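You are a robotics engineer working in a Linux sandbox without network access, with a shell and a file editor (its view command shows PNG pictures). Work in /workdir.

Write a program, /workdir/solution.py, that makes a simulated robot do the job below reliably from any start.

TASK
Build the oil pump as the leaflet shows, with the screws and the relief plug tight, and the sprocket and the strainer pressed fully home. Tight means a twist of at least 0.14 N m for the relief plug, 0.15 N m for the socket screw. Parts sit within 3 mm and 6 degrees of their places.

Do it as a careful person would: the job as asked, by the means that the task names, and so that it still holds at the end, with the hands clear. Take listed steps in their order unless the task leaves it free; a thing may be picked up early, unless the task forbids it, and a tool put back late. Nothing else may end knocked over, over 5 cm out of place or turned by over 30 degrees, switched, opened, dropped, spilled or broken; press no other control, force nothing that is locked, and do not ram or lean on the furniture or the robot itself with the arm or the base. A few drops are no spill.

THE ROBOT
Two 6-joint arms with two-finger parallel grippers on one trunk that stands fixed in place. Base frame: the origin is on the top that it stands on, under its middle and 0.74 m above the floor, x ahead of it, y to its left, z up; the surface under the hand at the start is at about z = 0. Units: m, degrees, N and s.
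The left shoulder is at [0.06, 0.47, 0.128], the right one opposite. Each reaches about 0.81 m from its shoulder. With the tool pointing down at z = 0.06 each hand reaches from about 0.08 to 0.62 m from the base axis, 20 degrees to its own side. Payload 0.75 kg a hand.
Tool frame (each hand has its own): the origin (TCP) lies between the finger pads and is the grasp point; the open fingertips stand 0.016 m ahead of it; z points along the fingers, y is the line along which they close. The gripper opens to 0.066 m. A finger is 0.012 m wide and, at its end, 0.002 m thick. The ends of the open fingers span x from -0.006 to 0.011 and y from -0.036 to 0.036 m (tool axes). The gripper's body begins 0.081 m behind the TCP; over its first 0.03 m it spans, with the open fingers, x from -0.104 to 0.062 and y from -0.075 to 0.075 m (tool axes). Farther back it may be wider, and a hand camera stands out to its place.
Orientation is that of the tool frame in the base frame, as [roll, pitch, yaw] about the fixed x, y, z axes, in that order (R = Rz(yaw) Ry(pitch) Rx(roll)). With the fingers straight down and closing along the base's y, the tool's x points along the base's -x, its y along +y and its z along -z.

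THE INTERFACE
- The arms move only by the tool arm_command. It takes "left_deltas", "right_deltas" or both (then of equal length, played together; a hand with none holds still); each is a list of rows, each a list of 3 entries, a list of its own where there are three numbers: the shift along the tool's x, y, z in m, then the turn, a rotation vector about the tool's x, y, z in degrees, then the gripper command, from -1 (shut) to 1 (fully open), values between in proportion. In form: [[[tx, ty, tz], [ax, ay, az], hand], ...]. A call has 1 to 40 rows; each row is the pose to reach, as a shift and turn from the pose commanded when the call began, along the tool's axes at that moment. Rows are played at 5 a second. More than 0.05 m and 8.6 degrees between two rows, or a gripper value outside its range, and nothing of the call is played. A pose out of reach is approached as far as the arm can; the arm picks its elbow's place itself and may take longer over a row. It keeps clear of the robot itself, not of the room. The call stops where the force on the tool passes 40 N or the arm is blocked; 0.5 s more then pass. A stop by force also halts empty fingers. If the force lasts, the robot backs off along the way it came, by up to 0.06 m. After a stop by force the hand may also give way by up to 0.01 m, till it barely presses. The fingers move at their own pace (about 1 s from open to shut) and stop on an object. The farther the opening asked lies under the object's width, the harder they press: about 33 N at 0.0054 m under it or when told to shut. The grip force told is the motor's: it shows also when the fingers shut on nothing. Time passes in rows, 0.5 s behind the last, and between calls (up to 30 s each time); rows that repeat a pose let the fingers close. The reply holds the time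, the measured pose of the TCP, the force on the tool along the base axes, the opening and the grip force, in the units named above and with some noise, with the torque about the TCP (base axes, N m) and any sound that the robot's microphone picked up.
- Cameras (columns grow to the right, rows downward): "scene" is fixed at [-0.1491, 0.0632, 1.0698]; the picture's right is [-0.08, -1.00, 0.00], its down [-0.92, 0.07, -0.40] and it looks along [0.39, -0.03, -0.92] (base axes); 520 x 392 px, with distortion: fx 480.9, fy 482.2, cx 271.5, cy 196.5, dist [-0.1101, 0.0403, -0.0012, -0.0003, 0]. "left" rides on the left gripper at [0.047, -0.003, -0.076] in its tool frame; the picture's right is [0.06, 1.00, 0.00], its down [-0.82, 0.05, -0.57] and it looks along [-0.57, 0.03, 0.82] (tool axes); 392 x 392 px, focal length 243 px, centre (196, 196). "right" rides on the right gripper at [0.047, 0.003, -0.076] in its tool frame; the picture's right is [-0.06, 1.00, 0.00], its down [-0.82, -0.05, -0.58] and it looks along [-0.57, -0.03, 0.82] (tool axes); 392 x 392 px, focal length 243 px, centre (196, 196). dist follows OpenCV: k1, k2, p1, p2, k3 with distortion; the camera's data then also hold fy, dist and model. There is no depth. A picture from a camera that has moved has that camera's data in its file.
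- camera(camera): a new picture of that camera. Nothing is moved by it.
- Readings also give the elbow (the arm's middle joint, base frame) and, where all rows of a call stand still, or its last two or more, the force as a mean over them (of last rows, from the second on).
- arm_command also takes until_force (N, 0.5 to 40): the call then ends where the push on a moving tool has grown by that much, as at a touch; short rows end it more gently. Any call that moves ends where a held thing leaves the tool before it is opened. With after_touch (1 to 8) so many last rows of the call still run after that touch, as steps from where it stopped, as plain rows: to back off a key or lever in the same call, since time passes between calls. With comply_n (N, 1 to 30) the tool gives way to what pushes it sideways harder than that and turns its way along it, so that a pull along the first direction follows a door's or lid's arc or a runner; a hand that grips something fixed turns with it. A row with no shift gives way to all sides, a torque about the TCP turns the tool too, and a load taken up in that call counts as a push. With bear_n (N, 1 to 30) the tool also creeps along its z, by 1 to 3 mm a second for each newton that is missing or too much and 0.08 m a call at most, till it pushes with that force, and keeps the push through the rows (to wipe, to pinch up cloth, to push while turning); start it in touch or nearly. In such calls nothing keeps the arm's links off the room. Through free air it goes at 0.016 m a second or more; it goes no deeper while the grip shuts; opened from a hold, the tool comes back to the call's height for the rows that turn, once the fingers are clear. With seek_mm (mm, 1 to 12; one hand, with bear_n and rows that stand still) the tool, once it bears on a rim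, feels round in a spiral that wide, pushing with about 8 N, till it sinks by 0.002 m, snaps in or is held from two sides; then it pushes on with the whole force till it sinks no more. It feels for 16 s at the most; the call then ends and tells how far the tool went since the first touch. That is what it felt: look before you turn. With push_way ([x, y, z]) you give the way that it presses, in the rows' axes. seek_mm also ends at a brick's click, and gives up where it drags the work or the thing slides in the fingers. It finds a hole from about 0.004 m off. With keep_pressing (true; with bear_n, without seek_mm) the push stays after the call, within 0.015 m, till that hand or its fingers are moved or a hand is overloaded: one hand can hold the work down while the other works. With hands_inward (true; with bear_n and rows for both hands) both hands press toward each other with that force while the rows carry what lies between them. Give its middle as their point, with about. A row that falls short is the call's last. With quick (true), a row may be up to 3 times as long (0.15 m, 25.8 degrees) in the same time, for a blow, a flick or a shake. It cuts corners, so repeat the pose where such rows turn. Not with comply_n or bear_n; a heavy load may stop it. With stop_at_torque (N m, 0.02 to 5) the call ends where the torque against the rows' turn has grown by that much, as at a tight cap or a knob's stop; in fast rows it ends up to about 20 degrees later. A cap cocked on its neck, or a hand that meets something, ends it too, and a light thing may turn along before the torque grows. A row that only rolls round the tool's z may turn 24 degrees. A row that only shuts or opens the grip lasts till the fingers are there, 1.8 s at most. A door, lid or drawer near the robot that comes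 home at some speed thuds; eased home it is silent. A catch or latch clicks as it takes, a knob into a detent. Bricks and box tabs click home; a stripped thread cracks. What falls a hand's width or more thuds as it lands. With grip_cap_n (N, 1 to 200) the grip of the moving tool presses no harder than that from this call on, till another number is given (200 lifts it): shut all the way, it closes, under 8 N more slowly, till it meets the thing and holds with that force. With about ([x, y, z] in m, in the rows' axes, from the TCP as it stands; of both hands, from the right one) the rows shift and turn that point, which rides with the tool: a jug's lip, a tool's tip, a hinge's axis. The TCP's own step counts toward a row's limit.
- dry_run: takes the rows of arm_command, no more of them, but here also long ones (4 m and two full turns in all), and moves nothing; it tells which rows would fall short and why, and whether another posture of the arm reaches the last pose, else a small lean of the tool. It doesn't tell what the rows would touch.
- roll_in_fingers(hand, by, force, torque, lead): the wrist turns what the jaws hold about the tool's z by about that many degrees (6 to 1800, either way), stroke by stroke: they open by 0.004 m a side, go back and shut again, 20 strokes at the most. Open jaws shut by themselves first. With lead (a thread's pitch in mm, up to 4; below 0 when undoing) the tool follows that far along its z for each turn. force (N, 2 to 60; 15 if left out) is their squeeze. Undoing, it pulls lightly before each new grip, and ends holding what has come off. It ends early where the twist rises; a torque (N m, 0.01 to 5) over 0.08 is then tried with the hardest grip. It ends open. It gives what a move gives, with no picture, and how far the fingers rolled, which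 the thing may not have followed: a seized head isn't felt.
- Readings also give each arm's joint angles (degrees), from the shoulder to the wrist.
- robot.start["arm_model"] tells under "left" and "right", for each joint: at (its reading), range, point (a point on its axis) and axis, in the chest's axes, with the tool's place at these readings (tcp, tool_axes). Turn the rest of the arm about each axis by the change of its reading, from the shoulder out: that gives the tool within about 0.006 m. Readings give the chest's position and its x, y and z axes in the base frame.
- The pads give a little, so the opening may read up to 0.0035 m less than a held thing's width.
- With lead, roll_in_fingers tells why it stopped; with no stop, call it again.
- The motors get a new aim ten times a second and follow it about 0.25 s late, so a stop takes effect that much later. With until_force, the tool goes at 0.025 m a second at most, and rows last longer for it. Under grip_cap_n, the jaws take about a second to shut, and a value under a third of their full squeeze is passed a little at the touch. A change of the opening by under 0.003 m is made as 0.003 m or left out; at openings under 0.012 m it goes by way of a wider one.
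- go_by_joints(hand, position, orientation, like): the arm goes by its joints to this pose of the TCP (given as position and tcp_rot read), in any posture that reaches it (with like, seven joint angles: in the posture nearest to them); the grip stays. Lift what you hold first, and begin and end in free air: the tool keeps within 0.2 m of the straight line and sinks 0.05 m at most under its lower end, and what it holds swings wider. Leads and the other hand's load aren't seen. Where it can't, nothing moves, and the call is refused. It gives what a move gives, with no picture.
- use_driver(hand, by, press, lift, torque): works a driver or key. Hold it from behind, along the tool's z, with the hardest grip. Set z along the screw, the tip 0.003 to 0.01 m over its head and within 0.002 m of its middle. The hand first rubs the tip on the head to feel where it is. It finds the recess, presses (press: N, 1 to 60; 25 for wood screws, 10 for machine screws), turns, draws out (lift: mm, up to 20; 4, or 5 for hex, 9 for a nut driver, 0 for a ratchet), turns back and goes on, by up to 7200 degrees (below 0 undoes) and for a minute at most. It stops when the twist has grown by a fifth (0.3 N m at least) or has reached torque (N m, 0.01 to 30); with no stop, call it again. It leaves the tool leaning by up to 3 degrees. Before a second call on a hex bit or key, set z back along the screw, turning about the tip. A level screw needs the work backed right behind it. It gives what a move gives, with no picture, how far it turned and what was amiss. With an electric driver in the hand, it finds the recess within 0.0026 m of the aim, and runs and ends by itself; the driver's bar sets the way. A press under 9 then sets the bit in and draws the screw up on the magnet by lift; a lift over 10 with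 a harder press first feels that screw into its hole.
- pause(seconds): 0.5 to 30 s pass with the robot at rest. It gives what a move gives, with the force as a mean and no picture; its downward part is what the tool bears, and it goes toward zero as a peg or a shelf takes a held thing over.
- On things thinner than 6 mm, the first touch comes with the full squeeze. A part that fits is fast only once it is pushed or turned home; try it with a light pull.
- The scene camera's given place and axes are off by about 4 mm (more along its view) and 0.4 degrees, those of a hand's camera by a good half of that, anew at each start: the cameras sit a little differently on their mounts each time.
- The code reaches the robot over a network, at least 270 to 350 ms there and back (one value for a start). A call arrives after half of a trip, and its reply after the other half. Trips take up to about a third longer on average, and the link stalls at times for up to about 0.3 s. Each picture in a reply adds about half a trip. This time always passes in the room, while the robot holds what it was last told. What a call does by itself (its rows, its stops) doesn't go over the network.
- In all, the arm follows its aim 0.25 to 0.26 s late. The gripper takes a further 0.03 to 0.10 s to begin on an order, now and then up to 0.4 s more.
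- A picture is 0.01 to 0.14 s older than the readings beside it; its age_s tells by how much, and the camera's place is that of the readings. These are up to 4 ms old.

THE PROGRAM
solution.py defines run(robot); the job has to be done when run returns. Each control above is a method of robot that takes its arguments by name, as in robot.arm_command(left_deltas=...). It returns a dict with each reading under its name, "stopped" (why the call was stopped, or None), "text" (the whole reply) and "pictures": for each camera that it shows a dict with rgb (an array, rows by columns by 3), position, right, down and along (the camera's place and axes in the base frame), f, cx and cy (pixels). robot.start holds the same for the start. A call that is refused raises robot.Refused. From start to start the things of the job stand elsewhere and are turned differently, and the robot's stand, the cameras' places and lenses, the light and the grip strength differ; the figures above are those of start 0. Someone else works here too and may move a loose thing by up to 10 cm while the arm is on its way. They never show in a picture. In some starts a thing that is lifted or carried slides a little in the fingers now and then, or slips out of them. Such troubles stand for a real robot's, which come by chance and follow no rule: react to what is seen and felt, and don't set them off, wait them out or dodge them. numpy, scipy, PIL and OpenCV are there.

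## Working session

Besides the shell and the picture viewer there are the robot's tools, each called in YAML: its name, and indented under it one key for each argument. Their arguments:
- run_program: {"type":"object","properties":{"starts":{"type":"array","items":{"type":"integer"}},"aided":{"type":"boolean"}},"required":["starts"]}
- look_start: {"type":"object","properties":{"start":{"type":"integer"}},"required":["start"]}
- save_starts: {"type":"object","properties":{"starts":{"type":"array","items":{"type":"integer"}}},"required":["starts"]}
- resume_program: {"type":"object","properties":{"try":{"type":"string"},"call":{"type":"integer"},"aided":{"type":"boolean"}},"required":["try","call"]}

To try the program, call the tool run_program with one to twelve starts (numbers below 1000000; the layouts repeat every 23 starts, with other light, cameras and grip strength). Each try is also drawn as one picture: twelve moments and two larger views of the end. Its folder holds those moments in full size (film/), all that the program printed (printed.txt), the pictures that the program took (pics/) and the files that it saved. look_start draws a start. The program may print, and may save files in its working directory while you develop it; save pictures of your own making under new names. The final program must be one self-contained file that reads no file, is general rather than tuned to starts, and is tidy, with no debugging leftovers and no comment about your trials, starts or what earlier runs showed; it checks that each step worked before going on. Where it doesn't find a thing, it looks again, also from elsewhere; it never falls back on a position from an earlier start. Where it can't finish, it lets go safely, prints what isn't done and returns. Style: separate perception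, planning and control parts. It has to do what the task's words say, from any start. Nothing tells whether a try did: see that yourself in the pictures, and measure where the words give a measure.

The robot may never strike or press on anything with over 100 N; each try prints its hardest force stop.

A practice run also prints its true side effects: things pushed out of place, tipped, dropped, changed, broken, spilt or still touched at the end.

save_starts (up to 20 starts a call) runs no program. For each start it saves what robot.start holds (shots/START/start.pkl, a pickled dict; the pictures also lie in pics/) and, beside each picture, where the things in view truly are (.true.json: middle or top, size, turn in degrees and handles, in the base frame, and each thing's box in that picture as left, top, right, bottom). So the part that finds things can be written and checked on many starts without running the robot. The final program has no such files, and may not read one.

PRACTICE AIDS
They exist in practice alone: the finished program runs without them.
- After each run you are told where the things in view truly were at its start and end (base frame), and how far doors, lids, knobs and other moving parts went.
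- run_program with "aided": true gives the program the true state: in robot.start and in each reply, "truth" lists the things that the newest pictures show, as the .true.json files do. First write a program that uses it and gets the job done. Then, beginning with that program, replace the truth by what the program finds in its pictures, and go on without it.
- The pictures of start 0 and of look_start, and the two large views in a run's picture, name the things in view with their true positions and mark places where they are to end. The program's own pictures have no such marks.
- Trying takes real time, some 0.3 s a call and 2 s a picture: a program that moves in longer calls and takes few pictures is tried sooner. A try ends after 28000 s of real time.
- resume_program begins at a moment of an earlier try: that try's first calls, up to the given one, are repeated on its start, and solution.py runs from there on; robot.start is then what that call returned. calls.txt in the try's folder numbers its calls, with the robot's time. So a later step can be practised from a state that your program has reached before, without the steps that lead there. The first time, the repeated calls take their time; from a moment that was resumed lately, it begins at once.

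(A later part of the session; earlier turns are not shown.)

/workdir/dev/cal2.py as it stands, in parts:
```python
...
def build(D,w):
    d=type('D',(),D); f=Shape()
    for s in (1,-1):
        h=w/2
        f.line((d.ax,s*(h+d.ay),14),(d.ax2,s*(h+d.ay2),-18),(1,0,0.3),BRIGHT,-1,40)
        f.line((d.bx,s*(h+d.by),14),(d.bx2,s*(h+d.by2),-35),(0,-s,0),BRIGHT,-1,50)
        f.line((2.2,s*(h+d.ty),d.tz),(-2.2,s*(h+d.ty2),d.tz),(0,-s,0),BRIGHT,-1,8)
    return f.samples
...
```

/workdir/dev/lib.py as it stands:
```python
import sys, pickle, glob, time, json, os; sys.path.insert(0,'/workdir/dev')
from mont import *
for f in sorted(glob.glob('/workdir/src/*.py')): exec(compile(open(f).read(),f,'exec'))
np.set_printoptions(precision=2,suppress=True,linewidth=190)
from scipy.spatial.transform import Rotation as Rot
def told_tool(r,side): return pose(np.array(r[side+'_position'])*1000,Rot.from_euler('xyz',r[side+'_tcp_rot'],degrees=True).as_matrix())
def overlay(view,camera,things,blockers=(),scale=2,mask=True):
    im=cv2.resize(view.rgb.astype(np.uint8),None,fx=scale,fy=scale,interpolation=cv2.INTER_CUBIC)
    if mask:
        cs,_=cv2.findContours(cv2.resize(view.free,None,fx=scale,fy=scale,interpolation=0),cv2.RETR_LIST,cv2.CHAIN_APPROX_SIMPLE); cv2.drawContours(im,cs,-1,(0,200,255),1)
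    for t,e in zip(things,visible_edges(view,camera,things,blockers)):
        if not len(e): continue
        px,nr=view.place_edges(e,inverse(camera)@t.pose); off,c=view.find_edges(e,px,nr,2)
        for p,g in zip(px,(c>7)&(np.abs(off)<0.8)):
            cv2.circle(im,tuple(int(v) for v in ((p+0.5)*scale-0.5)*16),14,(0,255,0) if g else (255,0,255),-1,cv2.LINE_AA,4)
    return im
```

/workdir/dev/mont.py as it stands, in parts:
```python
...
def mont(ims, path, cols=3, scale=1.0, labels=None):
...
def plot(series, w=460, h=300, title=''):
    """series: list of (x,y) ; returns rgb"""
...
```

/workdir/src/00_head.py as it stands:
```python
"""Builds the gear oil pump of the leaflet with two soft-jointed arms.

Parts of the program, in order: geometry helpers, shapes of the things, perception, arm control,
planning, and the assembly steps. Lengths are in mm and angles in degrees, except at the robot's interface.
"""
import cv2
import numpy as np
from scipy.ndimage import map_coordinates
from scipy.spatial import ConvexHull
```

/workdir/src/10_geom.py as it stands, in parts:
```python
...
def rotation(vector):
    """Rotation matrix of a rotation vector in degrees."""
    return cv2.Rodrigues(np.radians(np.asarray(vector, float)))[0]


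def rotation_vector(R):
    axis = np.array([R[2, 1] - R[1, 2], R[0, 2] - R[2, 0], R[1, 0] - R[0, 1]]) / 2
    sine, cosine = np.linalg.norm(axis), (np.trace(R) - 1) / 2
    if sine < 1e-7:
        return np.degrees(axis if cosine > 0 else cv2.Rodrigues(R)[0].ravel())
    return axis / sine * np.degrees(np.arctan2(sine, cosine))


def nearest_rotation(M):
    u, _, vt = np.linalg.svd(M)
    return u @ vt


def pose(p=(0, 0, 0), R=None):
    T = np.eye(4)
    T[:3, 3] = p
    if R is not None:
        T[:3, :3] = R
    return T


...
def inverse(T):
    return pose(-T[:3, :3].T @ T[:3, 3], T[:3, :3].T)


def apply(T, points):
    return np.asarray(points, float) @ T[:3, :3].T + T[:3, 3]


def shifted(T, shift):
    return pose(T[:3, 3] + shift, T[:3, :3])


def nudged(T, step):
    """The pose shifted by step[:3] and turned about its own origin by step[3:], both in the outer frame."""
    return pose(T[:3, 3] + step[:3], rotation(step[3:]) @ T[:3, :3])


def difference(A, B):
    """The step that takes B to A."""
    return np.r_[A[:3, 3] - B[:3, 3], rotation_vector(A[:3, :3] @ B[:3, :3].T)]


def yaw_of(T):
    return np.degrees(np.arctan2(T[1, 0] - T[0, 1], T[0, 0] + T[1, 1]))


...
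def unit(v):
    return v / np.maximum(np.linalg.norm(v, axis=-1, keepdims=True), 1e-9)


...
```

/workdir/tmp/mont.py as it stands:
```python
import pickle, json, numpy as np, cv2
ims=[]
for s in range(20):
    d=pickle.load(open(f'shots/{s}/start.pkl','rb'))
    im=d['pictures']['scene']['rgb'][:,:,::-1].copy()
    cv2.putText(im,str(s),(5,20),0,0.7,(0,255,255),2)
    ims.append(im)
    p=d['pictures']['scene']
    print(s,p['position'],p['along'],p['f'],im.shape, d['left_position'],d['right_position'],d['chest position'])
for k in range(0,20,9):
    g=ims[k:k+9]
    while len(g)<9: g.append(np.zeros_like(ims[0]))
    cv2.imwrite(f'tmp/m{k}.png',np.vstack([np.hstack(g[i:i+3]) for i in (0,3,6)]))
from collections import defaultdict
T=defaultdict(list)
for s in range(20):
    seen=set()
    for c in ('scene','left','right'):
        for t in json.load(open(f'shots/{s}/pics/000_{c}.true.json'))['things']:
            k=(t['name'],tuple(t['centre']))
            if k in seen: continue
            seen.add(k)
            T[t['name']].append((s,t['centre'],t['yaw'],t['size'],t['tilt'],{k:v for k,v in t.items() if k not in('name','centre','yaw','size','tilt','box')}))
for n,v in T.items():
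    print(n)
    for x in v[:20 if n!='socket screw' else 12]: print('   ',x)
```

```bash
cd /workdir; cat > src/60_chain.py <<'EOF'
# ---------------------------------------------------------------------------------------------------------
# Control: the arm's kinematics, and what the cameras teach about its errors
# ---------------------------------------------------------------------------------------------------------

class Chain:
    """The six joints of one arm, from the model that the robot tells."""

    JOINTS = [0, 1, 3, 4, 5, 6]

    def __init__(self, model, chest):
        self.at = np.array(model["at"], float)[self.JOINTS]
        self.limits = np.array(model["range"], float)[self.JOINTS]
        self.points = apply(chest, np.array(model["point"])[self.JOINTS] * 1000)
        self.axes = unit(np.array(model["axis"], float)[self.JOINTS]) @ chest[:3, :3].T
        self.tool = chest @ pose(np.array(model["tcp"]) * 1000, nearest_rotation(np.array(model["tool_axes"]).T))

    def place(self, joints):
        """The tool's pose, and a point and the axis of each joint."""
        T, points, axes = np.eye(4), [], []
        for point, axis, turn in zip(self.points, self.axes, joints - self.at):
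            points.append(apply(T, point))
            axes.append(T[:3, :3] @ axis)
            R = rotation(axis * turn)
            T = T @ pose(point - R @ point, R)
        return T @ self.tool, np.array(points), np.array(axes)

    def jacobian(self, joints):
        tool, points, axes = self.place(joints)
        return np.vstack([np.radians(np.cross(axes, tool[:3, 3] - points)).T, axes.T])

    def solve(self, target, joints):
        """Joint angles near the given ones for a tool pose, or None if it is out of reach."""
        for _ in range(40):
            miss = difference(target, self.place(joints)[0])
            if np.abs(miss).max() < 0.002:
                return joints
            J = self.jacobian(joints)
            step = np.linalg.solve(J.T @ J + 1e-4 * np.eye(6), J.T @ miss)
            joints = joints + step * min(1.0, 20 / np.abs(step).max())
        return None

    def gravity_loads(self, joints):
        """The turning effect of the arm's own weight on each joint, in rough N m."""
        tool, points, axes = self.place(joints)
        masses = ((1, (points[1] + points[2]) / 2, 0.8), (2, points[3], 0.7), (4, apply(tool, (-10, 0, -105)), 0.7))
        loads = np.zeros(6)
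        for last, centre, mass in masses:
            loads[:last + 1] -= 0.0098 * mass * (np.cross(centre - points, UP) * axes).sum(1)[:last + 1]
        return loads


EOF
cat > dev/an2.py <<'EOF'
exec(open('dev/lib.py').read())
res=pickle.load(open('tmp/an1.pkl','rb'))
for s in (3,5,7):
    sh,am,log=pickle.load(open(f'runs/008_start{s}/log.pkl','rb'))
    for side in ('left','right'):
        ch=Chain(am[side],pose((0,0,128)))
        rows=[x for x in res if x[0]==s and x[1]==side]
        A=[];Y=[];G=[]
        for _,_,name,r,T,Tt,share,pic,M in rows:
            q=ch.solve(T,np.array(r[side+'_joint angles'])[Chain.JOINTS]); J=ch.jacobian(q); g=ch.gravity_loads(q); G.append(g)
            base=np.zeros((6,6)); base[:3,:3]=np.eye(3); base[3:,3:]=np.eye(3); d=T[:3,3]-ch.points[0]
            base[:3,3:]=np.radians(np.array([np.cross(e,d) for e in np.eye(3)]).T)
            tool=np.zeros((6,6)); tool[:3,:3]=T[:3,:3]; tool[3:,3:]=T[:3,:3]
            A.append(np.c_[J,(J*g)[:,1:5],base,tool,np.r_[d/1000,0,0,0]]); Y.append(difference(Tt,T))
        A=np.array(A);Y=np.array(Y)
        W=np.array([1/.3]*3+[1/.12]*3)
        for tag,pr in (('off',[2]*6+[1e-4]*17),('off+g',[2]*6+[1,1,3,3]+[1e-4]*13),('all',[2]*6+[1,1,3,3]+[2]*3+[.3]*3+[1]*3+[.5]*3+[3])):
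            pr=np.array(pr); a=(A*W[:,None]).reshape(-1,len(pr)); y=(Y*W).ravel()
            H=a.T@a+np.diag(1/pr**2); x=np.linalg.solve(H,a.T@y); e=Y-A@x
            print(s,side,tag,'rms',np.sqrt((e**2).mean(0)), x[:10] if tag!='off' else x[:6], x[10:] if tag=='all' else '')
print(np.array(G)[::2])
EOF
python dev/an2.py
```

```text
3 left off rms [1.84 0.63 1.02 0.13 0.34 0.09] [-1.32  0.11 -0.54  0.33  2.35 -3.14] 
3 left off+g rms [1.64 0.75 0.39 0.19 0.29 0.1 ] [-1.32  0.81  1.35  0.31  2.46 -3.15 -0.14 -0.59  2.48 -0.5 ] 
3 left all rms [0.13 0.16 0.15 0.06 0.05 0.06] [-0.11 -0.25  0.5  -0.1   2.49 -1.72 -0.02 -0.16  1.25 -0.2 ] [ 6.84 -0.35  0.14 -0.06  0.55  0.    0.9  -0.14 -0.69  0.06 -0.2   0.11  1.44]
3 right off rms [0.89 0.52 0.59 0.13 0.15 0.06] [-0.34  0.6  -0.67 -1.18  2.16  3.88] 
3 right off+g rms [0.8  0.48 0.47 0.11 0.13 0.08] [-0.34  0.88  0.05 -1.11  2.18  3.89 -0.03 -0.23 -0.84  0.44] 
3 right all rms [0.34 0.34 0.32 0.1  0.13 0.04] [ 0.12  0.89 -0.19 -1.08  2.13  4.07 -0.03 -0.02  1.11  0.15] [ 5.56  0.33  0.84  0.16 -0.31  0.   -0.06  0.6  -0.34 -0.16 -0.12  0.25  0.09]
5 left off rms [0.57 0.62 0.96 0.19 0.08 0.05] [-0.98 -1.02  0.87  3.88 -0.8  -0.65] 
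5 left off+g rms [0.42 0.42 0.41 0.15 0.16 0.07] [-0.99 -1.6   1.23  3.84 -0.84 -0.68  0.09 -0.08  2.13 -0.34] 
5 left all rms [0.13 0.14 0.13 0.05 0.07 0.04] [-1.06 -0.08  0.86  3.65 -0.52 -0.66  0.   -0.3   0.42 -0.04] [-2.4   2.52 -1.36 -0.38  0.    0.02  0.85 -0.1  -0.44  0.14 -0.02  0.04 -0.38]
5 right off rms [1.09 1.1  0.5  0.27 0.24 0.08] [-2.02 -0.74  0.88  4.4   0.93 -2.69] 
5 right off+g rms [1.01 0.8  0.47 0.3  0.2  0.11] [-2.05 -0.82  0.55  4.55  0.71 -2.75  0.    0.12 -0.98  1.07] 
5 right all rms [0.53 0.19 0.35 0.1  0.16 0.07] [-1.66  0.18  1.75  4.22  0.86 -2.25 -0.03 -0.41  0.42  1.04] [ 2.31 -1.68  2.88  0.22  0.5  -0.04  0.78  0.85  0.07  0.12 -0.47 -0.14 -2.7 ]
7 left off rms [1.97 1.05 1.87 0.19 0.26 0.06] [ 1.34 -1.6   1.7   1.19 -4.38  2.67] 
7 left off+g rms [1.62 0.87 0.75 0.29 0.31 0.09] [ 1.33 -2.8  -3.11  1.22 -4.51  2.65  0.22  1.48  3.29  0.28] 
7 left all rms [0.18 0.19 0.16 0.06 0.08 0.05] [-0.18 -0.33  0.36  0.74 -4.51  1.24  0.02  0.02  1.42  0.1 ] [-13.3   -0.83   0.51  -0.27   0.16   0.     0.64  -0.21  -0.75   0.16  -0.1   -0.08   0.3 ]
7 right off rms [1.08 0.97 0.3  0.23 0.19 0.11] [-1.79 -0.59  0.1   4.34  1.48  0.32] 
7 right off+g rms [0.94 0.82 0.42 0.18 0.14 0.1 ] [-1.82 -0.64 -0.91  4.45  1.23  0.28 -0.01  0.33 -0.79  0.76] 
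7 right all rms [0.23 0.15 0.19 0.08 0.06 0.06] [-1.32 -0.14  0.61  3.79  1.64  0.73 -0.   -0.31  0.71  0.67] [ 2.11 -1.18  0.83  0.26  0.55 -0.03  0.72  0.33  0.32 -0.08 -0.2   0.05 -2.27]
[[0.   4.54 3.41 0.27 0.05 0.  ]
 [0.   4.69 3.16 0.25 0.02 0.  ]
 [0.   4.86 3.44 0.03 0.06 0.  ]
 [0.   7.42 3.5  0.01 0.07 0.  ]
 [0.   7.51 3.47 0.   0.06 0.  ]
 [0.   6.59 3.54 0.01 0.27 0.  ]
 [0.   7.87 3.75 0.01 0.33 0.  ]
 [0.   8.25 3.79 0.   0.38 0.  ]]
```

```bash
cd /workdir; cat > dev/an3.py <<'EOF'
exec(open('dev/lib.py').read())
from scipy.optimize import minimize
res=pickle.load(open('tmp/an1.pkl','rb'))
sets=[]
for s in (3,5,7):
    sh,am,log=pickle.load(open(f'runs/008_start{s}/log.pkl','rb'))
    for side in ('left','right'):
        ch=Chain(am[side],pose((0,0,128)))
        rows=[x for x in res if x[0]==s and x[1]==side]
        F={};Y=[];P=[]
        for _,_,name,r,T,Tt,share,pic,M in rows:
            q=ch.solve(T,np.array(r[side+'_joint angles'])[Chain.JOINTS]); J=ch.jacobian(q); g=ch.gravity_loads(q); _,pts,ax=ch.place(q)
            def tw(p):
                b=np.eye(6); b[:3,3:]=np.radians(np.cross(np.eye(3),T[:3,3]-p).T); return b
            b=tw(ch.points[0]); tool=np.kron(np.eye(2),T[:3,:3]); qr=np.radians(q)
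            tray=abs(T[1,3]-95-round(sh[1]*20)*50)>130
            f=dict(off=J,g=(J*g)[:,1:3],gw=(J*g)[:,3:5],basep=b[:,:3],baser=b[:,3:],toolp=tool[:,:3],toolr=tool[:,3:],
              sin=np.c_[J*np.sin(qr),J*np.cos(qr)],sin2=np.c_[J*np.sin(2*qr),J*np.cos(2*qr)],lin=J*qr,
              link=np.vstack([np.array([unit(pts[2]-pts[1]),unit(pts[4]-pts[2]),ax[1]]).T,np.zeros((3,3))]),
              axes=np.hstack([tw(p)[:,3:] @ (np.eye(3)-np.outer(a,a)) for p,a in zip(pts[1:2],ax[1:2])]),
              tray=np.eye(6)[:,:3]*tray,trayr=np.eye(6)[:,3:]*tray)
            for k,v in f.items(): F.setdefault(k,[]).append(v)
            Y.append(difference(Tt,T)); P.append(tray)
        sets.append(({k:np.vstack(v) for k,v in F.items()},np.array(Y).ravel(),np.array(P)))
names=list(sets[0][0])
def nll(x):
    t=0
    for F,Y,P in sets:
        n=np.exp(2*np.concatenate([np.repeat(x[-4:-2] if p else x[-2:],3) for p in P]))
        K=np.diag(n)+sum(np.exp(2*x[i])*F[k]@F[k].T for i,k in enumerate(names))
        L=np.linalg.cholesky(K); z=np.linalg.solve(L,Y); t+=.5*z@z+np.log(np.diag(L)).sum()
    return t
r=minimize(nll,np.r_[np.full(len(names),-1.),-1,-2,-1,-2],method='L-BFGS-B',bounds=[(-6,3)]*(len(names)+4))
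print(r.fun,{k:round(float(np.exp(v)),2) for k,v in zip(names+['ntp','ntr','nbp','nbr'],r.x)})
EOF
OMP_NUM_THREADS=1 python dev/an3.py
```

```text
-608.2023643293014 {'off': 1.97, 'g': 0.09, 'gw': 0.01, 'basep': 4.64, 'baser': 0.32, 'toolp': 0.59, 'toolr': 0.12, 'sin': 0.03, 'sin2': 0.0, 'lin': 0.29, 'link': 1.24, 'axes': 0.37, 'tray': 0.53, 'trayr': 0.05, 'ntp': 0.33, 'ntr': 0.1, 'nbp': 0.18, 'nbr': 0.05}
```

```bash
cd /workdir; cat > tmp/t.py <<'EOF'
exec(open('dev/lib.py').read())
out=pickle.load(open('runs/006_start10/log.pkl','rb'))
ims=[]
for j in range(6):
    o=[x for x in out if x[0]=='left' and x[1]==j]
    c=np.array([x[2][j] for x in o]); q=np.array([x[4][j] for x in o])
    ims.append(plot([(c-c[0],q-c[0])],400,270,f'joint {j}: read vs cmd'))
mont(ims,'tmp/a.png',3,labels=['']*6)
EOF
python tmp/t.py
```

```text
(no output)
```

View /workdir/tmp/a.png

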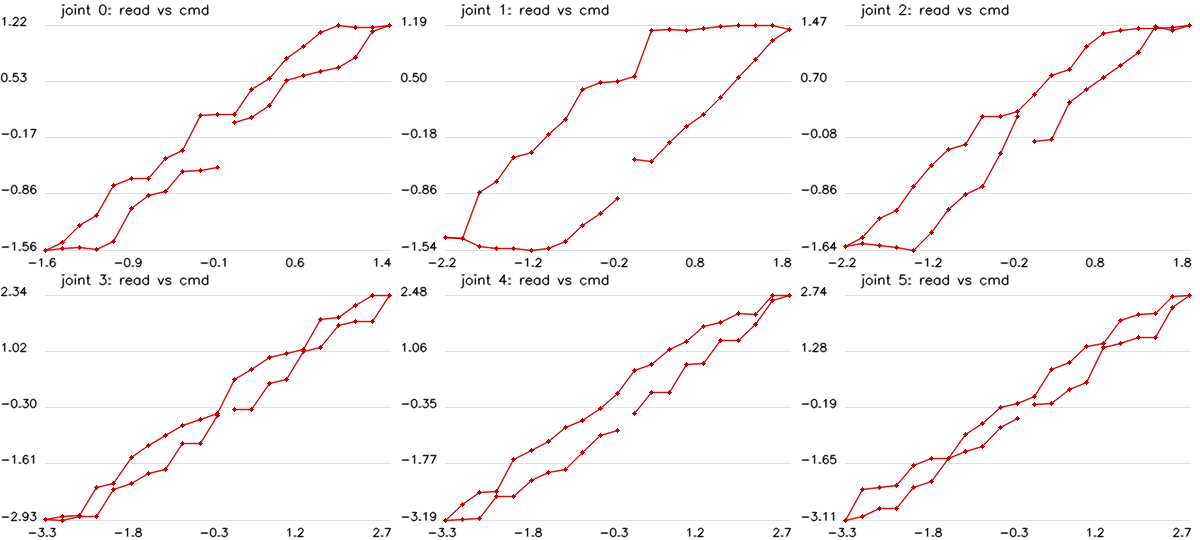

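```bash
cd /workdir; python - <<'EOF'
s=open('src/10_geom.py').read()
s=s.replace('''def yaw_of(T):''','''def lever(offset):
    """Turns a step of a body's origin into the step of a point that lies offset from it."""
    M = np.eye(6)
    M[:3, 3:] = np.radians(np.cross(np.eye(3), offset).T)
    return M


def between(A, B, count):
    """So many poses in even steps from A to B, without A."""
    return [nudged(A, difference(B, A) * (k + 1) / count) for k in range(count)]


def pointing_down(yaw, pitch=0.0):
    """The tool's axes with the fingers down, leaning forward by pitch; its camera is on the side away from yaw."""
    return rotation((0, 0, yaw)) @ rotation((0, -pitch, 0)) @ np.diag([-1.0, 1.0, -1.0])


def yaw_of(T):''')
open('src/10_geom.py','w').write(s)
s=open('src/00_head.py').read()
s=s.replace('import cv2\n','import itertools\n\nimport cv2\n')
open('src/00_head.py','w').write(s)
EOF
cat > src/62_calibration.py <<'EOF'
class Calibration:
    """A Kalman filter on how the tool's true pose differs from the one that the motors tell.

    Its states are joint offsets, gear errors, sag under the arm's weight, the places of the arm's foot and of
    the tool, link lengths, and last a local rest that fades as the hand moves away from its latest fix.
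    """

    SPREAD = np.r_[[1.2] * 3, [3.0] * 3, [0.3] * 6, [0.12] * 2, 7, 7, 3, 0.5, 0.5, 1.2, [0.7] * 3, [0.15] * 3, [1.3] * 3]
    LOCAL = np.array([0.6, 0.6, 0.6, 0.15, 0.15, 0.15])
    PICTURE = np.array([0.1, 0.1, 0.1, 0.04, 0.04, 0.04])

    def __init__(self, chain):
        self.chain = chain
        self.states = np.zeros(len(self.SPREAD) + 6)
        self.covariance = np.diag(np.r_[self.SPREAD, self.LOCAL] ** 2)
        self.last_fix = np.eye(4)

    def linearised(self, joints):
        """The tool's pose with the joint offsets alone, each state's effect on it, and the local rest's share."""
        joints = joints + self.states[:6]
        tool, points, axes = self.chain.place(joints)
        J = self.chain.jacobian(joints)
        links = np.c_[[unit(points[2] - points[1]), unit(points[4] - points[2]), axes[1]], np.zeros((3, 3))].T
        effects = np.c_[J, J * np.radians(joints), (J * self.chain.gravity_loads(joints))[:, 1:3],
                        lever(tool[:3, 3] - points[0]), np.kron(np.eye(2), tool[:3, :3]), links, np.eye(6)]
        away = difference(tool, self.last_fix) / np.repeat([120.0, 60.0], 3)
        return tool, effects, np.exp(-0.5 * away @ away)

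    def faded(self, share):
        keep = np.r_[np.ones(len(self.SPREAD)), [share] * 6]
        fresh = np.r_[np.zeros(len(self.SPREAD)), self.LOCAL ** 2 * (1.01 - share ** 2)]
        return self.states * keep, self.covariance * np.outer(keep, keep) + np.diag(fresh)

    def predict(self, joints):
        """The true pose of the tool at these joint readings, and its covariance."""
        tool, effects, share = self.linearised(joints)
        states, covariance = self.faded(share)
        return nudged(tool, effects[:, 6:] @ states[6:]), effects @ covariance @ effects.T + np.diag(self.PICTURE ** 2)

    def learn(self, joints, seen, seen_covariance):
        """Takes in a pose that a picture has refined from the predicted one."""
        expected, expected_covariance = self.predict(joints)
        self.last_fix, effects, share = self.linearised(joints)
        states, covariance = self.faded(share)
        gain = covariance @ effects.T @ np.linalg.inv(expected_covariance)
        self.states = states + gain @ difference(seen, expected)
        self.covariance = covariance - gain @ (expected_covariance - seen_covariance) @ gain.T

    def expect_change(self):
        """Loosens the local rest, as after a change of load."""
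        self.covariance[-6:, -6:] += np.diag(self.LOCAL ** 2)

    def joints_for(self, target, near):
        """The joint readings at which the tool is truly at the target, or None if it is out of reach."""
        joints = self.chain.solve(target, near)
        for _ in range(3):
            if joints is None:
                return None
            miss = difference(target, self.predict(joints)[0])
            joints = self.chain.solve(nudged(self.chain.place(joints)[0], miss), joints)
        return joints


EOF
cat > src/65_arm.py <<'EOF'
class Arm:
    """Moves one arm to true poses, against the friction of its joints."""

    FULL_OPENING = 66.0
    JUMP = np.array([0.12, 0.1, 0.13, 0.15, 0.15, 0.15])

    def __init__(self, robot, side):
        self.robot, self.side, start = robot, side, robot.start
        chest = pose(np.array(start["chest position"]) * 1000, nearest_rotation(np.array(start["chest axes"]).T))
        self.chain = Chain(start["arm_model"][side], chest)
        self.calibration = Calibration(self.chain)
        self.note(start)
        self.aim, self.asked_opening = self.joints, self.FULL_OPENING
        self.band = np.array([0.25, 0.75, 0.3, 0.25, 0.25, 0.25])
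        self.centre, self.way = np.zeros(6), np.zeros(6)

    def note(self, reply):
        """Takes in the readings of a reply."""
        def reading(name):
            return np.array(reply[f"{self.side}_{name}"], float)

        roll, pitch, yaw = reading("tcp_rot")
        self.read = pose(reading("position") * 1000, rotation((0, 0, yaw)) @ rotation((0, pitch, 0)) @ rotation((roll, 0, 0)))
        rough = reading("joint angles")[Chain.JOINTS]
        exact = self.chain.solve(self.read, rough)
        self.joints = rough if exact is None else exact
        self.opening, self.squeeze = float(reading("opening")) * 1000, float(reading("finger_force"))
        self.force, self.torque, self.reply = reading("ft_force"), reading("torque"), reply

    def tool(self):
        return self.calibration.predict(self.joints)[0]

    def play(self, aims, **options):
        """Commands these joint angles, one set to a row; tells whether all rows were played."""
        grip = 2 * self.asked_opening / self.FULL_OPENING - 1
        for first in range(0, len(aims), 20):
            part, back = aims[first:first + 20], inverse(self.chain.place(self.aim)[0])
            steps = [back @ self.chain.place(aim)[0] for aim in part]
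            rows = [[(s[:3, 3] / 1000).tolist(), rotation_vector(s[:3, :3]).tolist(), grip] for s in steps]
            before = self.joints
            self.note(self.robot.arm_command(**{self.side + "_deltas": rows}, **options))
            self.aim = part[-1]
            if self.reply["stopped"]:
                return False
            self.learn_friction(self.joints - before)
        return True

    def learn_friction(self, moved):
        """A joint that has moved trails its aim by the half width of its friction band."""
        lead, way = self.aim - self.joints - self.centre, np.sign(moved) * (np.abs(moved) > 0.1)
        surprise = np.where(way != 0, lead - way * self.band, lead - np.clip(lead, -self.band, self.band))
        side = np.where(way != 0, way, np.sign(lead))
        self.centre = self.centre + 0.45 * surprise
        self.band = np.clip(self.band + 0.15 * side * surprise, 0.1, 1.3)
        self.way = np.where(way != 0, way, self.way)

    def aims_along(self, path, stride=40.0):
        """Rows that lead through these joint readings, each joint being led by its friction."""
        aims, last, here = [], self.aim, self.joints
        for joints in path:
            aim = joints + self.centre + self.band * np.clip((joints - here) / 0.03, -1, 1)
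            count = 1
            while True:
                poses = [self.chain.place(last + (aim - last) * k / count)[0] for k in range(count + 1)]
                steps = np.array([difference(b, a) for a, b in zip(poses, poses[1:])])
                over = max(np.linalg.norm(steps[:, :3], axis=1).max() / stride, np.linalg.norm(steps[:, 3:], axis=1).max() / 8)
                if over <= 1:
                    break
                count = max(count + 1, int(np.ceil(count * over)))
            aims += [last + (aim - last) * (k + 1) / count for k in range(count)]
            last, here = aim, joints
        return aims

    def correction(self, target, point, weights):
        """The joint readings that bring a point of the tool closest to its place, moving as few joints as pays."""
        tool = self.tool()
        to_point = weights[:, None] * lever(tool[:3, :3] @ point)
        miss, J = to_point @ difference(target, tool), to_point @ self.chain.jacobian(self.joints)
        best, least = np.zeros(6), miss @ miss
        for used in itertools.product((0, 1), repeat=6):
            change = np.linalg.lstsq(J * used, miss, rcond=None)[0] * used
            cost = np.sum((J @ change - miss) ** 2) + np.sum((J * self.JUMP * used) ** 2)
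            if cost < least:
                best, least = change, cost
        return self.joints + best


EOF
cat > dev/rec.py <<'EOF'


# ---- development harness ----
import pickle, time, os, sys, traceback
np.set_printoptions(precision=2, suppress=True, linewidth=190)
class Recorder:
    def __init__(s, robot):
        s.robot, s.start, s.Refused, s.log = robot, robot.start, robot.Refused, []
        s.truth = robot.start.get('truth')
    def __getattr__(s, name):
        def call(**kw):
            try: r = getattr(s.robot, name)(**kw)
            except s.Refused as e:
                s.log.append((name, kw, ('refused', str(e)))); raise
            s.log.append((name, kw, r)); return r
        return call
    def save(s): pickle.dump((s.start, s.log), open('rec.pkl', 'wb'))
LOG = []
def log(*a):
    with open('log.txt', 'a') as f: print(*a, file=f)
def run(robot):
    rec = Recorder(robot)
    try: experiment(rec)
    except Exception: print(traceback.format_exc()[-1200:])
    finally:
        rec.save(); pickle.dump(LOG, open('log.pkl', 'wb'))
EOF
cat > dev/build.sh <<'EOF'
#!/bin/bash
# build.sh            -> final program ; build.sh expN -> experiment with recorder
cd /workdir
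if [ -z "$1" ]; then cat src/*.py > solution.py; else cat src/*.py dev/rec.py dev/$1.py > solution.py; fi
python -m py_compile solution.py && wc -l solution.py
EOF
chmod +x dev/build.sh
cat > dev/exp6.py <<'EOF'
def experiment(robot):
    rng=np.random.default_rng(int(abs(robot.start['left_position'][0])*1e4))
    L,R=Arm(robot,'left'),Arm(robot,'right')
    def go(a,T): a.play(a.aims_along([a.calibration.joints_for(T,a.joints)]))
    go(R,pose((200,-350,270),pointing_down(0)))
    for a,base,Rt in ((L,np.array([240,100,165.]),pointing_down(-60)),(R,np.array([230,60,165.]),pointing_down(70,25))):
        go(a,pose(base+(0,0,40),Rt))
        for trial in range(10):
            T=pose(base+rng.uniform(-1,1,3)*(25,25,5),Rt); point=np.array([0,0,40.])
            go(a,shifted(T,(0,0,25)))
            for k,h in enumerate([12,6,3,3,3,3,3,0,-3]):
                t=shifted(T,(0,0,h)); before=a.joints; st=(a.centre.copy(),a.band.copy(),a.aim.copy())
                q=a.correction(t,point,1/np.array([.3,.3,.8,.7,.7,1.0])) if trial%2 else a.calibration.joints_for(t,a.joints)
                a.play(a.aims_along([q]))
                LOG.append((a.side,trial,k,before,q,a.aim,a.joints,st,apply(a.tool(),point)-apply(t,point),difference(a.tool(),t)[3:],a.force,a.torque))
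        go(a,pose((200,350 if a is L else -350,250),pointing_down(0)))
EOF
dev/build.sh exp6
```

```text
757 solution.py
```

run_program:
  starts: [10,3]
  aided: true

```text
start 10: the program ran to its end; ended at 223 s after 205 calls; force stops 0; side effects: none; picture: runs/009_start10/film.png
truly, at the start (base frame, m): idler pin middle [0.3, 0.295, 0.023], turned -90.0 degrees; drive gear middle [0.3, 0.349, 0.05], turned -90.0 degrees; idler gear middle [0.25, 0.49, 0.012], turned -119.0 degrees; relief piston middle [0.275, -0.104, 0.015], turned -90.0 degrees; relief spring middle [0.275, -0.14, 0.015], turned -90.0 degrees; pump cover middle [0.359, 0.479, 0.014], turned -105.0 degrees; shaft seal middle [0.049, -0.214, 0.005], turned -100.0 degrees; relief plug middle [0.225, -0.178, 0.019], turned -90.0 degrees; chain sprocket middle [0.368, -0.254, 0.009], turned -99.0 degrees; oil strainer middle [0.21, 0.35, 0.044], turned -90.0 degrees; socket screw middle [0.207, -0.14, 0.018], turned -90.0 degrees; socket screw middle [0.207, -0.104, 0.018], turned -90.0 degrees; socket screw middle [0.241, -0.14, 0.018], turned -90.0 degrees; socket screw middle [0.241, -0.104, 0.018], turned -90.0 degrees; hex key middle [0.307, -0.178, 0.07], turned -90.0 degrees; leaflet middle [0.526, 0.022, 0.133], turned -91.0 degrees
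truly, at the end (base frame, m): idler pin middle [0.3, 0.295, 0.023], turned -90.0 degrees; drive gear middle [0.3, 0.349, 0.05], turned -90.0 degrees; idler gear middle [0.25, 0.49, 0.012], turned -119.0 degrees; relief piston middle [0.275, -0.104, 0.015], turned -90.0 degrees; relief spring middle [0.275, -0.14, 0.015], turned -90.0 degrees; pump cover middle [0.359, 0.479, 0.014], turned -105.0 degrees; shaft seal middle [0.049, -0.214, 0.005], turned -100.0 degrees; relief plug middle [0.225, -0.178, 0.019], turned -90.0 degrees; chain sprocket middle [0.368, -0.254, 0.009], turned -99.0 degrees; oil strainer middle [0.21, 0.35, 0.044], turned -90.0 degrees; socket screw middle [0.207, -0.14, 0.018], turned -90.0 degrees; socket screw middle [0.207, -0.104, 0.018], turned -90.0 degrees; socket screw middle [0.241, -0.14, 0.018], turned -90.0 degrees; socket screw middle [0.241, -0.104, 0.018], turned -90.0 degrees; hex key middle [0.307, -0.178, 0.07], turned -90.0 degrees

start 3: the program ran to its end; ended at 237 s after 205 calls; force stops 0; side effects: none; picture: runs/009_start3/film.png
truly, at the start (base frame, m): drive gear middle [0.25, 0.349, 0.05], turned -90.0 degrees; relief piston middle [0.225, -0.104, 0.015], turned -90.0 degrees; relief spring middle [0.225, -0.14, 0.015], turned -90.0 degrees; pump cover middle [0.338, 0.475, 0.014], turned -105.0 degrees; shaft seal middle [0.082, -0.259, 0.005], turned -81.0 degrees; relief plug middle [0.175, -0.178, 0.019], turned -90.0 degrees; chain sprocket middle [0.243, -0.317, 0.009], turned -93.0 degrees; oil strainer middle [0.16, 0.35, 0.044], turned -90.0 degrees; socket screw middle [0.157, -0.14, 0.018], turned -90.0 degrees; socket screw middle [0.157, -0.104, 0.018], turned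 -90.0 degrees; socket screw middle [0.191, -0.14, 0.018], turned -90.0 degrees; socket screw middle [0.191, -0.104, 0.018], turned -90.0 degrees; leaflet middle [0.405, 0.022, 0.133], turned -88.0 degrees; hex key middle [0.257, -0.178, 0.07], turned -90.0 degrees
truly, at the end (base frame, m): idler pin middle [0.25, 0.295, 0.023], turned -90.0 degrees; drive gear middle [0.25, 0.349, 0.05], turned -90.0 degrees; idler gear middle [0.219, 0.475, 0.012], turned -54.0 degrees; relief piston middle [0.225, -0.104, 0.015], turned -90.0 degrees; relief spring middle [0.225, -0.14, 0.015], turned -90.0 degrees; pump cover middle [0.338, 0.475, 0.014], turned -105.0 degrees; shaft seal middle [0.082, -0.259, 0.005], turned -81.0 degrees; relief plug middle [0.175, -0.178, 0.019], turned -90.0 degrees; chain sprocket middle [0.243, -0.317, 0.009], turned -93.0 degrees; oil strainer middle [0.16, 0.35, 0.044], turned -90.0 degrees; socket screw middle [0.157, -0.14, 0.018], turned -90.0 degrees; socket screw middle [0.157, -0.104, 0.018], turned -90.0 degrees; socket screw middle [0.191, -0.14, 0.018], turned -90.0 degrees; socket screw middle [0.191, -0.104, 0.018], turned -90.0 degrees; hex key middle [0.257, -0.178, 0.07], turned -90.0 degrees; leaflet middle [0.405, 0.022, 0.133], turned -88.0 degrees
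```

```bash
cd /workdir; cat > dev/an4.py <<'EOF'
exec(open('dev/lib.py').read())
L=sum([pickle.load(open(f,'rb')) for f in glob.glob(f'runs/{sys.argv[1]}_start*/log.pkl')],[])
for side in ('left','right'):
  for mode in (0,1):
    print(side,mode,'lat rms by step',np.array([np.sqrt(np.mean([x[8][:2]@x[8][:2] for x in L if x[0]==side and x[1]%2==mode and x[2]==k])) for k in range(9)]),
      'z',np.array([np.sqrt(np.mean([x[8][2]**2 for x in L if x[0]==side and x[1]%2==mode and x[2]==k])) for k in range(9)]))
for x in L[18:36]: print(x[2],'want',x[4]-x[3],'got',x[6]-x[3],'e',x[8])
print(L[80][7][:2],L[170][7][:2])
EOF
python dev/an4.py 009
```

```text
left 0 lat rms by step [1.81 1.09 0.92 1.09 0.72 0.73 0.56 1.26 1.06] z [2.08 2.05 0.72 1.44 1.3  1.09 0.58 1.19 0.91]
left 1 lat rms by step [1.41 0.95 0.9  0.73 0.6  0.64 0.56 0.72 0.79] z [1.56 1.   1.16 0.83 0.54 0.44 0.85 1.26 0.84]
right 0 lat rms by step [1.44 1.02 1.13 1.31 0.85 1.1  1.03 1.3  0.93] z [2.25 1.73 1.23 1.55 1.13 1.02 2.44 2.14 2.66]
right 1 lat rms by step [1.24 0.99 0.89 0.96 0.98 0.86 0.85 1.1  0.83] z [2.47 3.24 1.6  1.34 0.61 0.51 0.53 2.36 2.9 ]
0 want [ 0.11 -0.16  2.61  0.07 -2.75  0.01] got [ 0.07 -0.01  1.71  0.06 -2.11  0.17] e [ 0.93 -1.2   3.5 ]
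1 want [ 0.04 -0.04  1.88  0.01 -1.74 -0.16] got [ 0.12 -0.12  1.85 -0.01 -1.82 -0.08] e [-0.23 -0.66  0.8 ]
2 want [-0.08  0.15  0.52  0.02 -0.46 -0.08] got [-0.23 -0.01  0.72  0.01 -0.61 -0.23] e [0.93 0.8  0.1 ]
3 want [ 0.15  0.15 -0.2   0.01  0.15  0.15] got [0.05 0.09 0.   0.04 0.3  0.05] e [-0.11  1.74 -0.6 ]
4 want [ 0.1   0.06 -0.21 -0.03 -0.15  0.1 ] got [ 0.35 -0.03  0.03 -0.25 -0.47  0.38] e [-0.81 -0.59 -0.5 ]
5 want [-0.25  0.1  -0.23  0.22  0.32 -0.28] got [-0.15  0.06 -0.11  0.1   0.04 -0.17] e [ 0.03 -0.62 -0.4 ]
6 want [-0.1   0.03 -0.12  0.12  0.28 -0.11] got [-0.14  0.03 -0.14  0.21  0.19 -0.17] e [ 0.17 -0.43  0.1 ]
7 want [ 0.05  0.07  0.49 -0.09 -0.45  0.06] got [-0.    0.2   0.25  0.01 -0.35 -0.  ] e [ 0.24 -0.67  0.3 ]
8 want [ 0.05 -0.05  0.71 -0.1  -0.65  0.06] got [ 0.01 -0.    0.95 -0.29 -0.82  0.05] e [ 0.78  0.89 -1.6 ]
0 want [ 0.    1.62  0.    0.    0.   -0.22] got [-0.08  1.32  0.28  0.15 -0.1  -0.5 ] e [-0.44  1.21  0.88]
1 want [ 0.   -0.62  2.15  0.   -2.81  0.19] got [ 0.04 -0.29  1.56 -0.04 -2.57  0.43] e [ 0.92 -1.58  0.77]
2 want [ 0.    0.25  0.37  0.    0.   -0.21] got [-0.07  0.17  0.41  0.01 -0.28 -0.37] e [ 0.91 -0.6   0.47]
3 want [0.   0.   0.   0.   0.22 0.  ] got [ 0.07  0.03  0.11 -0.08  0.36  0.09] e [-0.2   1.14 -0.33]
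4 want [ 0.    0.    0.    0.   -0.27  0.  ] got [-0.01  0.03 -0.03 -0.    0.01 -0.01] e [-0.1   1.04 -0.33]
5 want [ 0.    0.    0.    0.   -0.24  0.  ] got [ 0.01 -0.06  0.03 -0.   -0.08  0.01] e [-0.07  0.88 -0.13]
6 want [ 0.   0.   0.   0.  -0.2  0. ] got [-0.02  0.08 -0.18 -0.1   0.01  0.1 ] e [0.83 0.35 0.27]
7 want [0.   0.44 0.   0.21 0.   0.  ] got [ 0.01  0.83 -0.1   0.23  0.06 -0.02] e [ 0.03 -0.34 -2.02]
8 want [0.   0.11 0.   0.   0.   0.  ] got [ 0.03  0.11 -0.14  0.    0.14  0.03] e [-0.11 -0.57  0.98]
(array([ 0.11, -0.06, -0.12,  0.01,  0.07, -0.05]), array([0.15, 0.64, 0.27, 0.1 , 0.12, 0.15])) (array([-0.14, -1.16,  0.31,  0.61, -0.46, -0.12]), array([0.16, 0.53, 0.1 , 0.12, 0.1 , 0.12]))
```

```bash
cd /workdir; cat > tmp/t.py <<'EOF'
exec(open('dev/lib.py').read())
L=pickle.load(open('runs/009_start10/log.pkl','rb')); st,rec=pickle.load(open('runs/009_start10/rec.pkl','rb'))
ims=[]
def scat(x,y,t):
    im=plot([(x[:1],y[:1]),(np.array([x.min()]),np.array([y.min()])),(np.array([x.max()]),np.array([y.max()]))],400,250,t)
    for a,b in zip(x,y): cv2.circle(im,(int(45+(a-x.min())/np.ptp(x)*345),int(230-(b-y.min())/np.ptp(y)*205)),2,(0,0,200),-1)
    return im
side='left'; ch=Chain(st['arm_model'][side],pose((0,0,128)))
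X=[x for x in L if x[0]==side]
d0=np.array([x[5]-x[3] for x in X]); d1=np.array([x[5]-x[6] for x in X])
tau=np.array([ch.jacobian(x[6]).T@np.r_[x[10]*0.0573,x[11]] for x in X])
for j in range(6): ims.append(scat(d0[:,j].clip(-2,2),d1[:,j],f'j{j} lead after vs before'))
for j in (0,1,2,3,4): ims.append(scat(d1[:,j],tau[:,j],f'j{j} torque vs lead'))
out=pickle.load(open('runs/007_start10/log.pkl','rb'))
o=[x for x in out if x[0] in('pause','zero','pause10')]
ims.append(plot([(np.arange(len(o)),np.array([x[3][j]-x[4][j] for x in o])) for j in range(6)],400,250,'lead at rest: 12 pause,12 zero,6 long'))
mont(ims,'tmp/a.png',3,labels=['']*12)
EOF
python tmp/t.py
```

```text
(no output)
```

View /workdir/tmp/a.png

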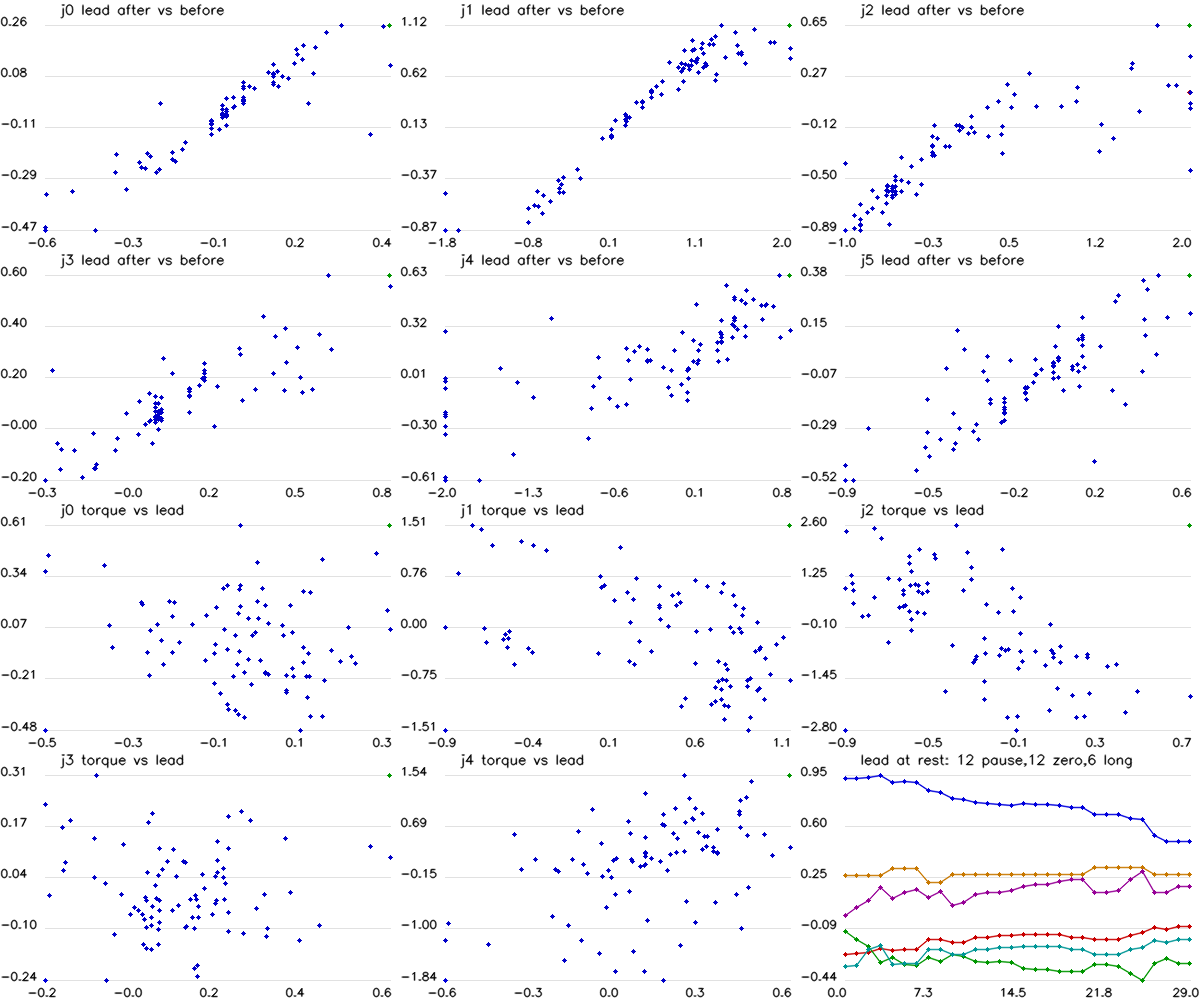

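```bash
cd /workdir
cat dev/cal2.py | head -40; cat > tmp/t.py <<'EOF'
exec(open('dev/lib.py').read())
log=pickle.load(open('runs/004_start10/log.pkl','rb'))
ims=[log[i][2]['pictures'][log[i][1]]['rgb'] for i in (10,13,16,19,22,27)]
mont(ims,'tmp/a.png',3,1.3,labels=[10,13,16,19,22,27])
EOF
python tmp/t.py
```

```text
exec(open('dev/cal.py').read())
from scipy.spatial.transform import Rotation as Rot
def tool(r,side): return pose(np.array(r[side+'_position'])*1000,Rot.from_euler('xyz',r[side+'_tcp_rot'],degrees=True).as_matrix())
groups=[]
for s in (3,5,7):
    sh,am,log=pickle.load(open(f'runs/008_start{s}/log.pkl','rb'))
    for side in ('left','right'):
        L=[l for l in log if l[1]==side]; L=L[:3]+L[5:11:2]
        vs=[(View(l[3]),l[2][side+'_opening']*1000) for l in L]
        C=inverse(tool(L[0][2],side))@vs[0][0].told_pose; groups.append([f'{s}{side[0]}',vs,C,C.copy()])
for s in range(20):
    st=pickle.load(open(f'shots/{s}/start.pkl','rb'))
    for side in ('left','right'):
        v=View(st['pictures'][side]); C=inverse(tool(st,side))@v.told_pose; groups.append([f'S{s}{side[0]}',[(v,st[side+'_opening']*1000)],C,C.copy()])
D=dict(ax=3.5,ay=1.5,ax2=17,ay2=16,bx=-3.5,by=0.0,bx2=-22,by2=2.5,tz=16,ty=0,ty2=0)
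def build(D,w):
    d=type('D',(),D); f=Shape()
    for s in (1,-1):
        h=w/2
        f.line((d.ax,s*(h+d.ay),14),(d.ax2,s*(h+d.ay2),-18),(1,0,0.3),BRIGHT,-1,40)
        f.line((d.bx,s*(h+d.by),14),(d.bx2,s*(h+d.by2),-35),(0,-s,0),BRIGHT,-1,50)
        f.line((2.2,s*(h+d.ty),d.tz),(-2.2,s*(h+d.ty2),d.tz),(0,-s,0),BRIGHT,-1,8)
    return f.samples
def step(free,reach):
    n=len(free); N=n+6*len(groups); H=np.eye(N)*1e-4; H[:n,:n]+=np.eye(n)*0.01; g=np.zeros(N); meds=[]
    for i,G in enumerate(groups):
        cam=G[2]; ci=inverse(cam); sl=slice(n+6*i,n+6*i+6); m=[]
        for v,wd in G[1]:
            e=build(D,wd); px,nr=v.place_edges(e,ci); k=v.is_free(px); e,px,nr=e[k],px[k],nr[k]
            off,c=v.find_edges(e,px,nr,reach); w=(c>12)*np.minimum(c/40,1)/(1+(off/(0.3*reach))**2)
            J=np.zeros((len(e),N))
            for j,key in enumerate(free):
                D2=dict(D); D2[key]+=0.02; J[:,j]=((v.project(apply(ci,build(D2,wd)[k,:3]))-px)*nr).sum(1)/0.02
            for j in range(6):
                s=np.zeros(6); s[j]=0.01; J[:,n+6*i+j]=((v.project(apply(inverse(nudged(cam,s)),e[:,:3]))-px)*nr).sum(1)/0.01
            H+=J.T@(J*w[:,None]); g+=J.T@(w*off); m+=list(np.abs(off[c>12]))
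        W=np.diag(1/np.array([1.5]*3+[0.25]*3)**2)*0.5; H[sl,sl]+=W; g[sl]+=W@difference(G[3],cam); meds.append(np.median(m))
    x=np.linalg.solve(H,g)
    for k,d in zip(free,x): D[k]+=d
    for i,G in enumerate(groups): G[2]=nudged(G[2],x[n+6*i:n+6*i+6])
```

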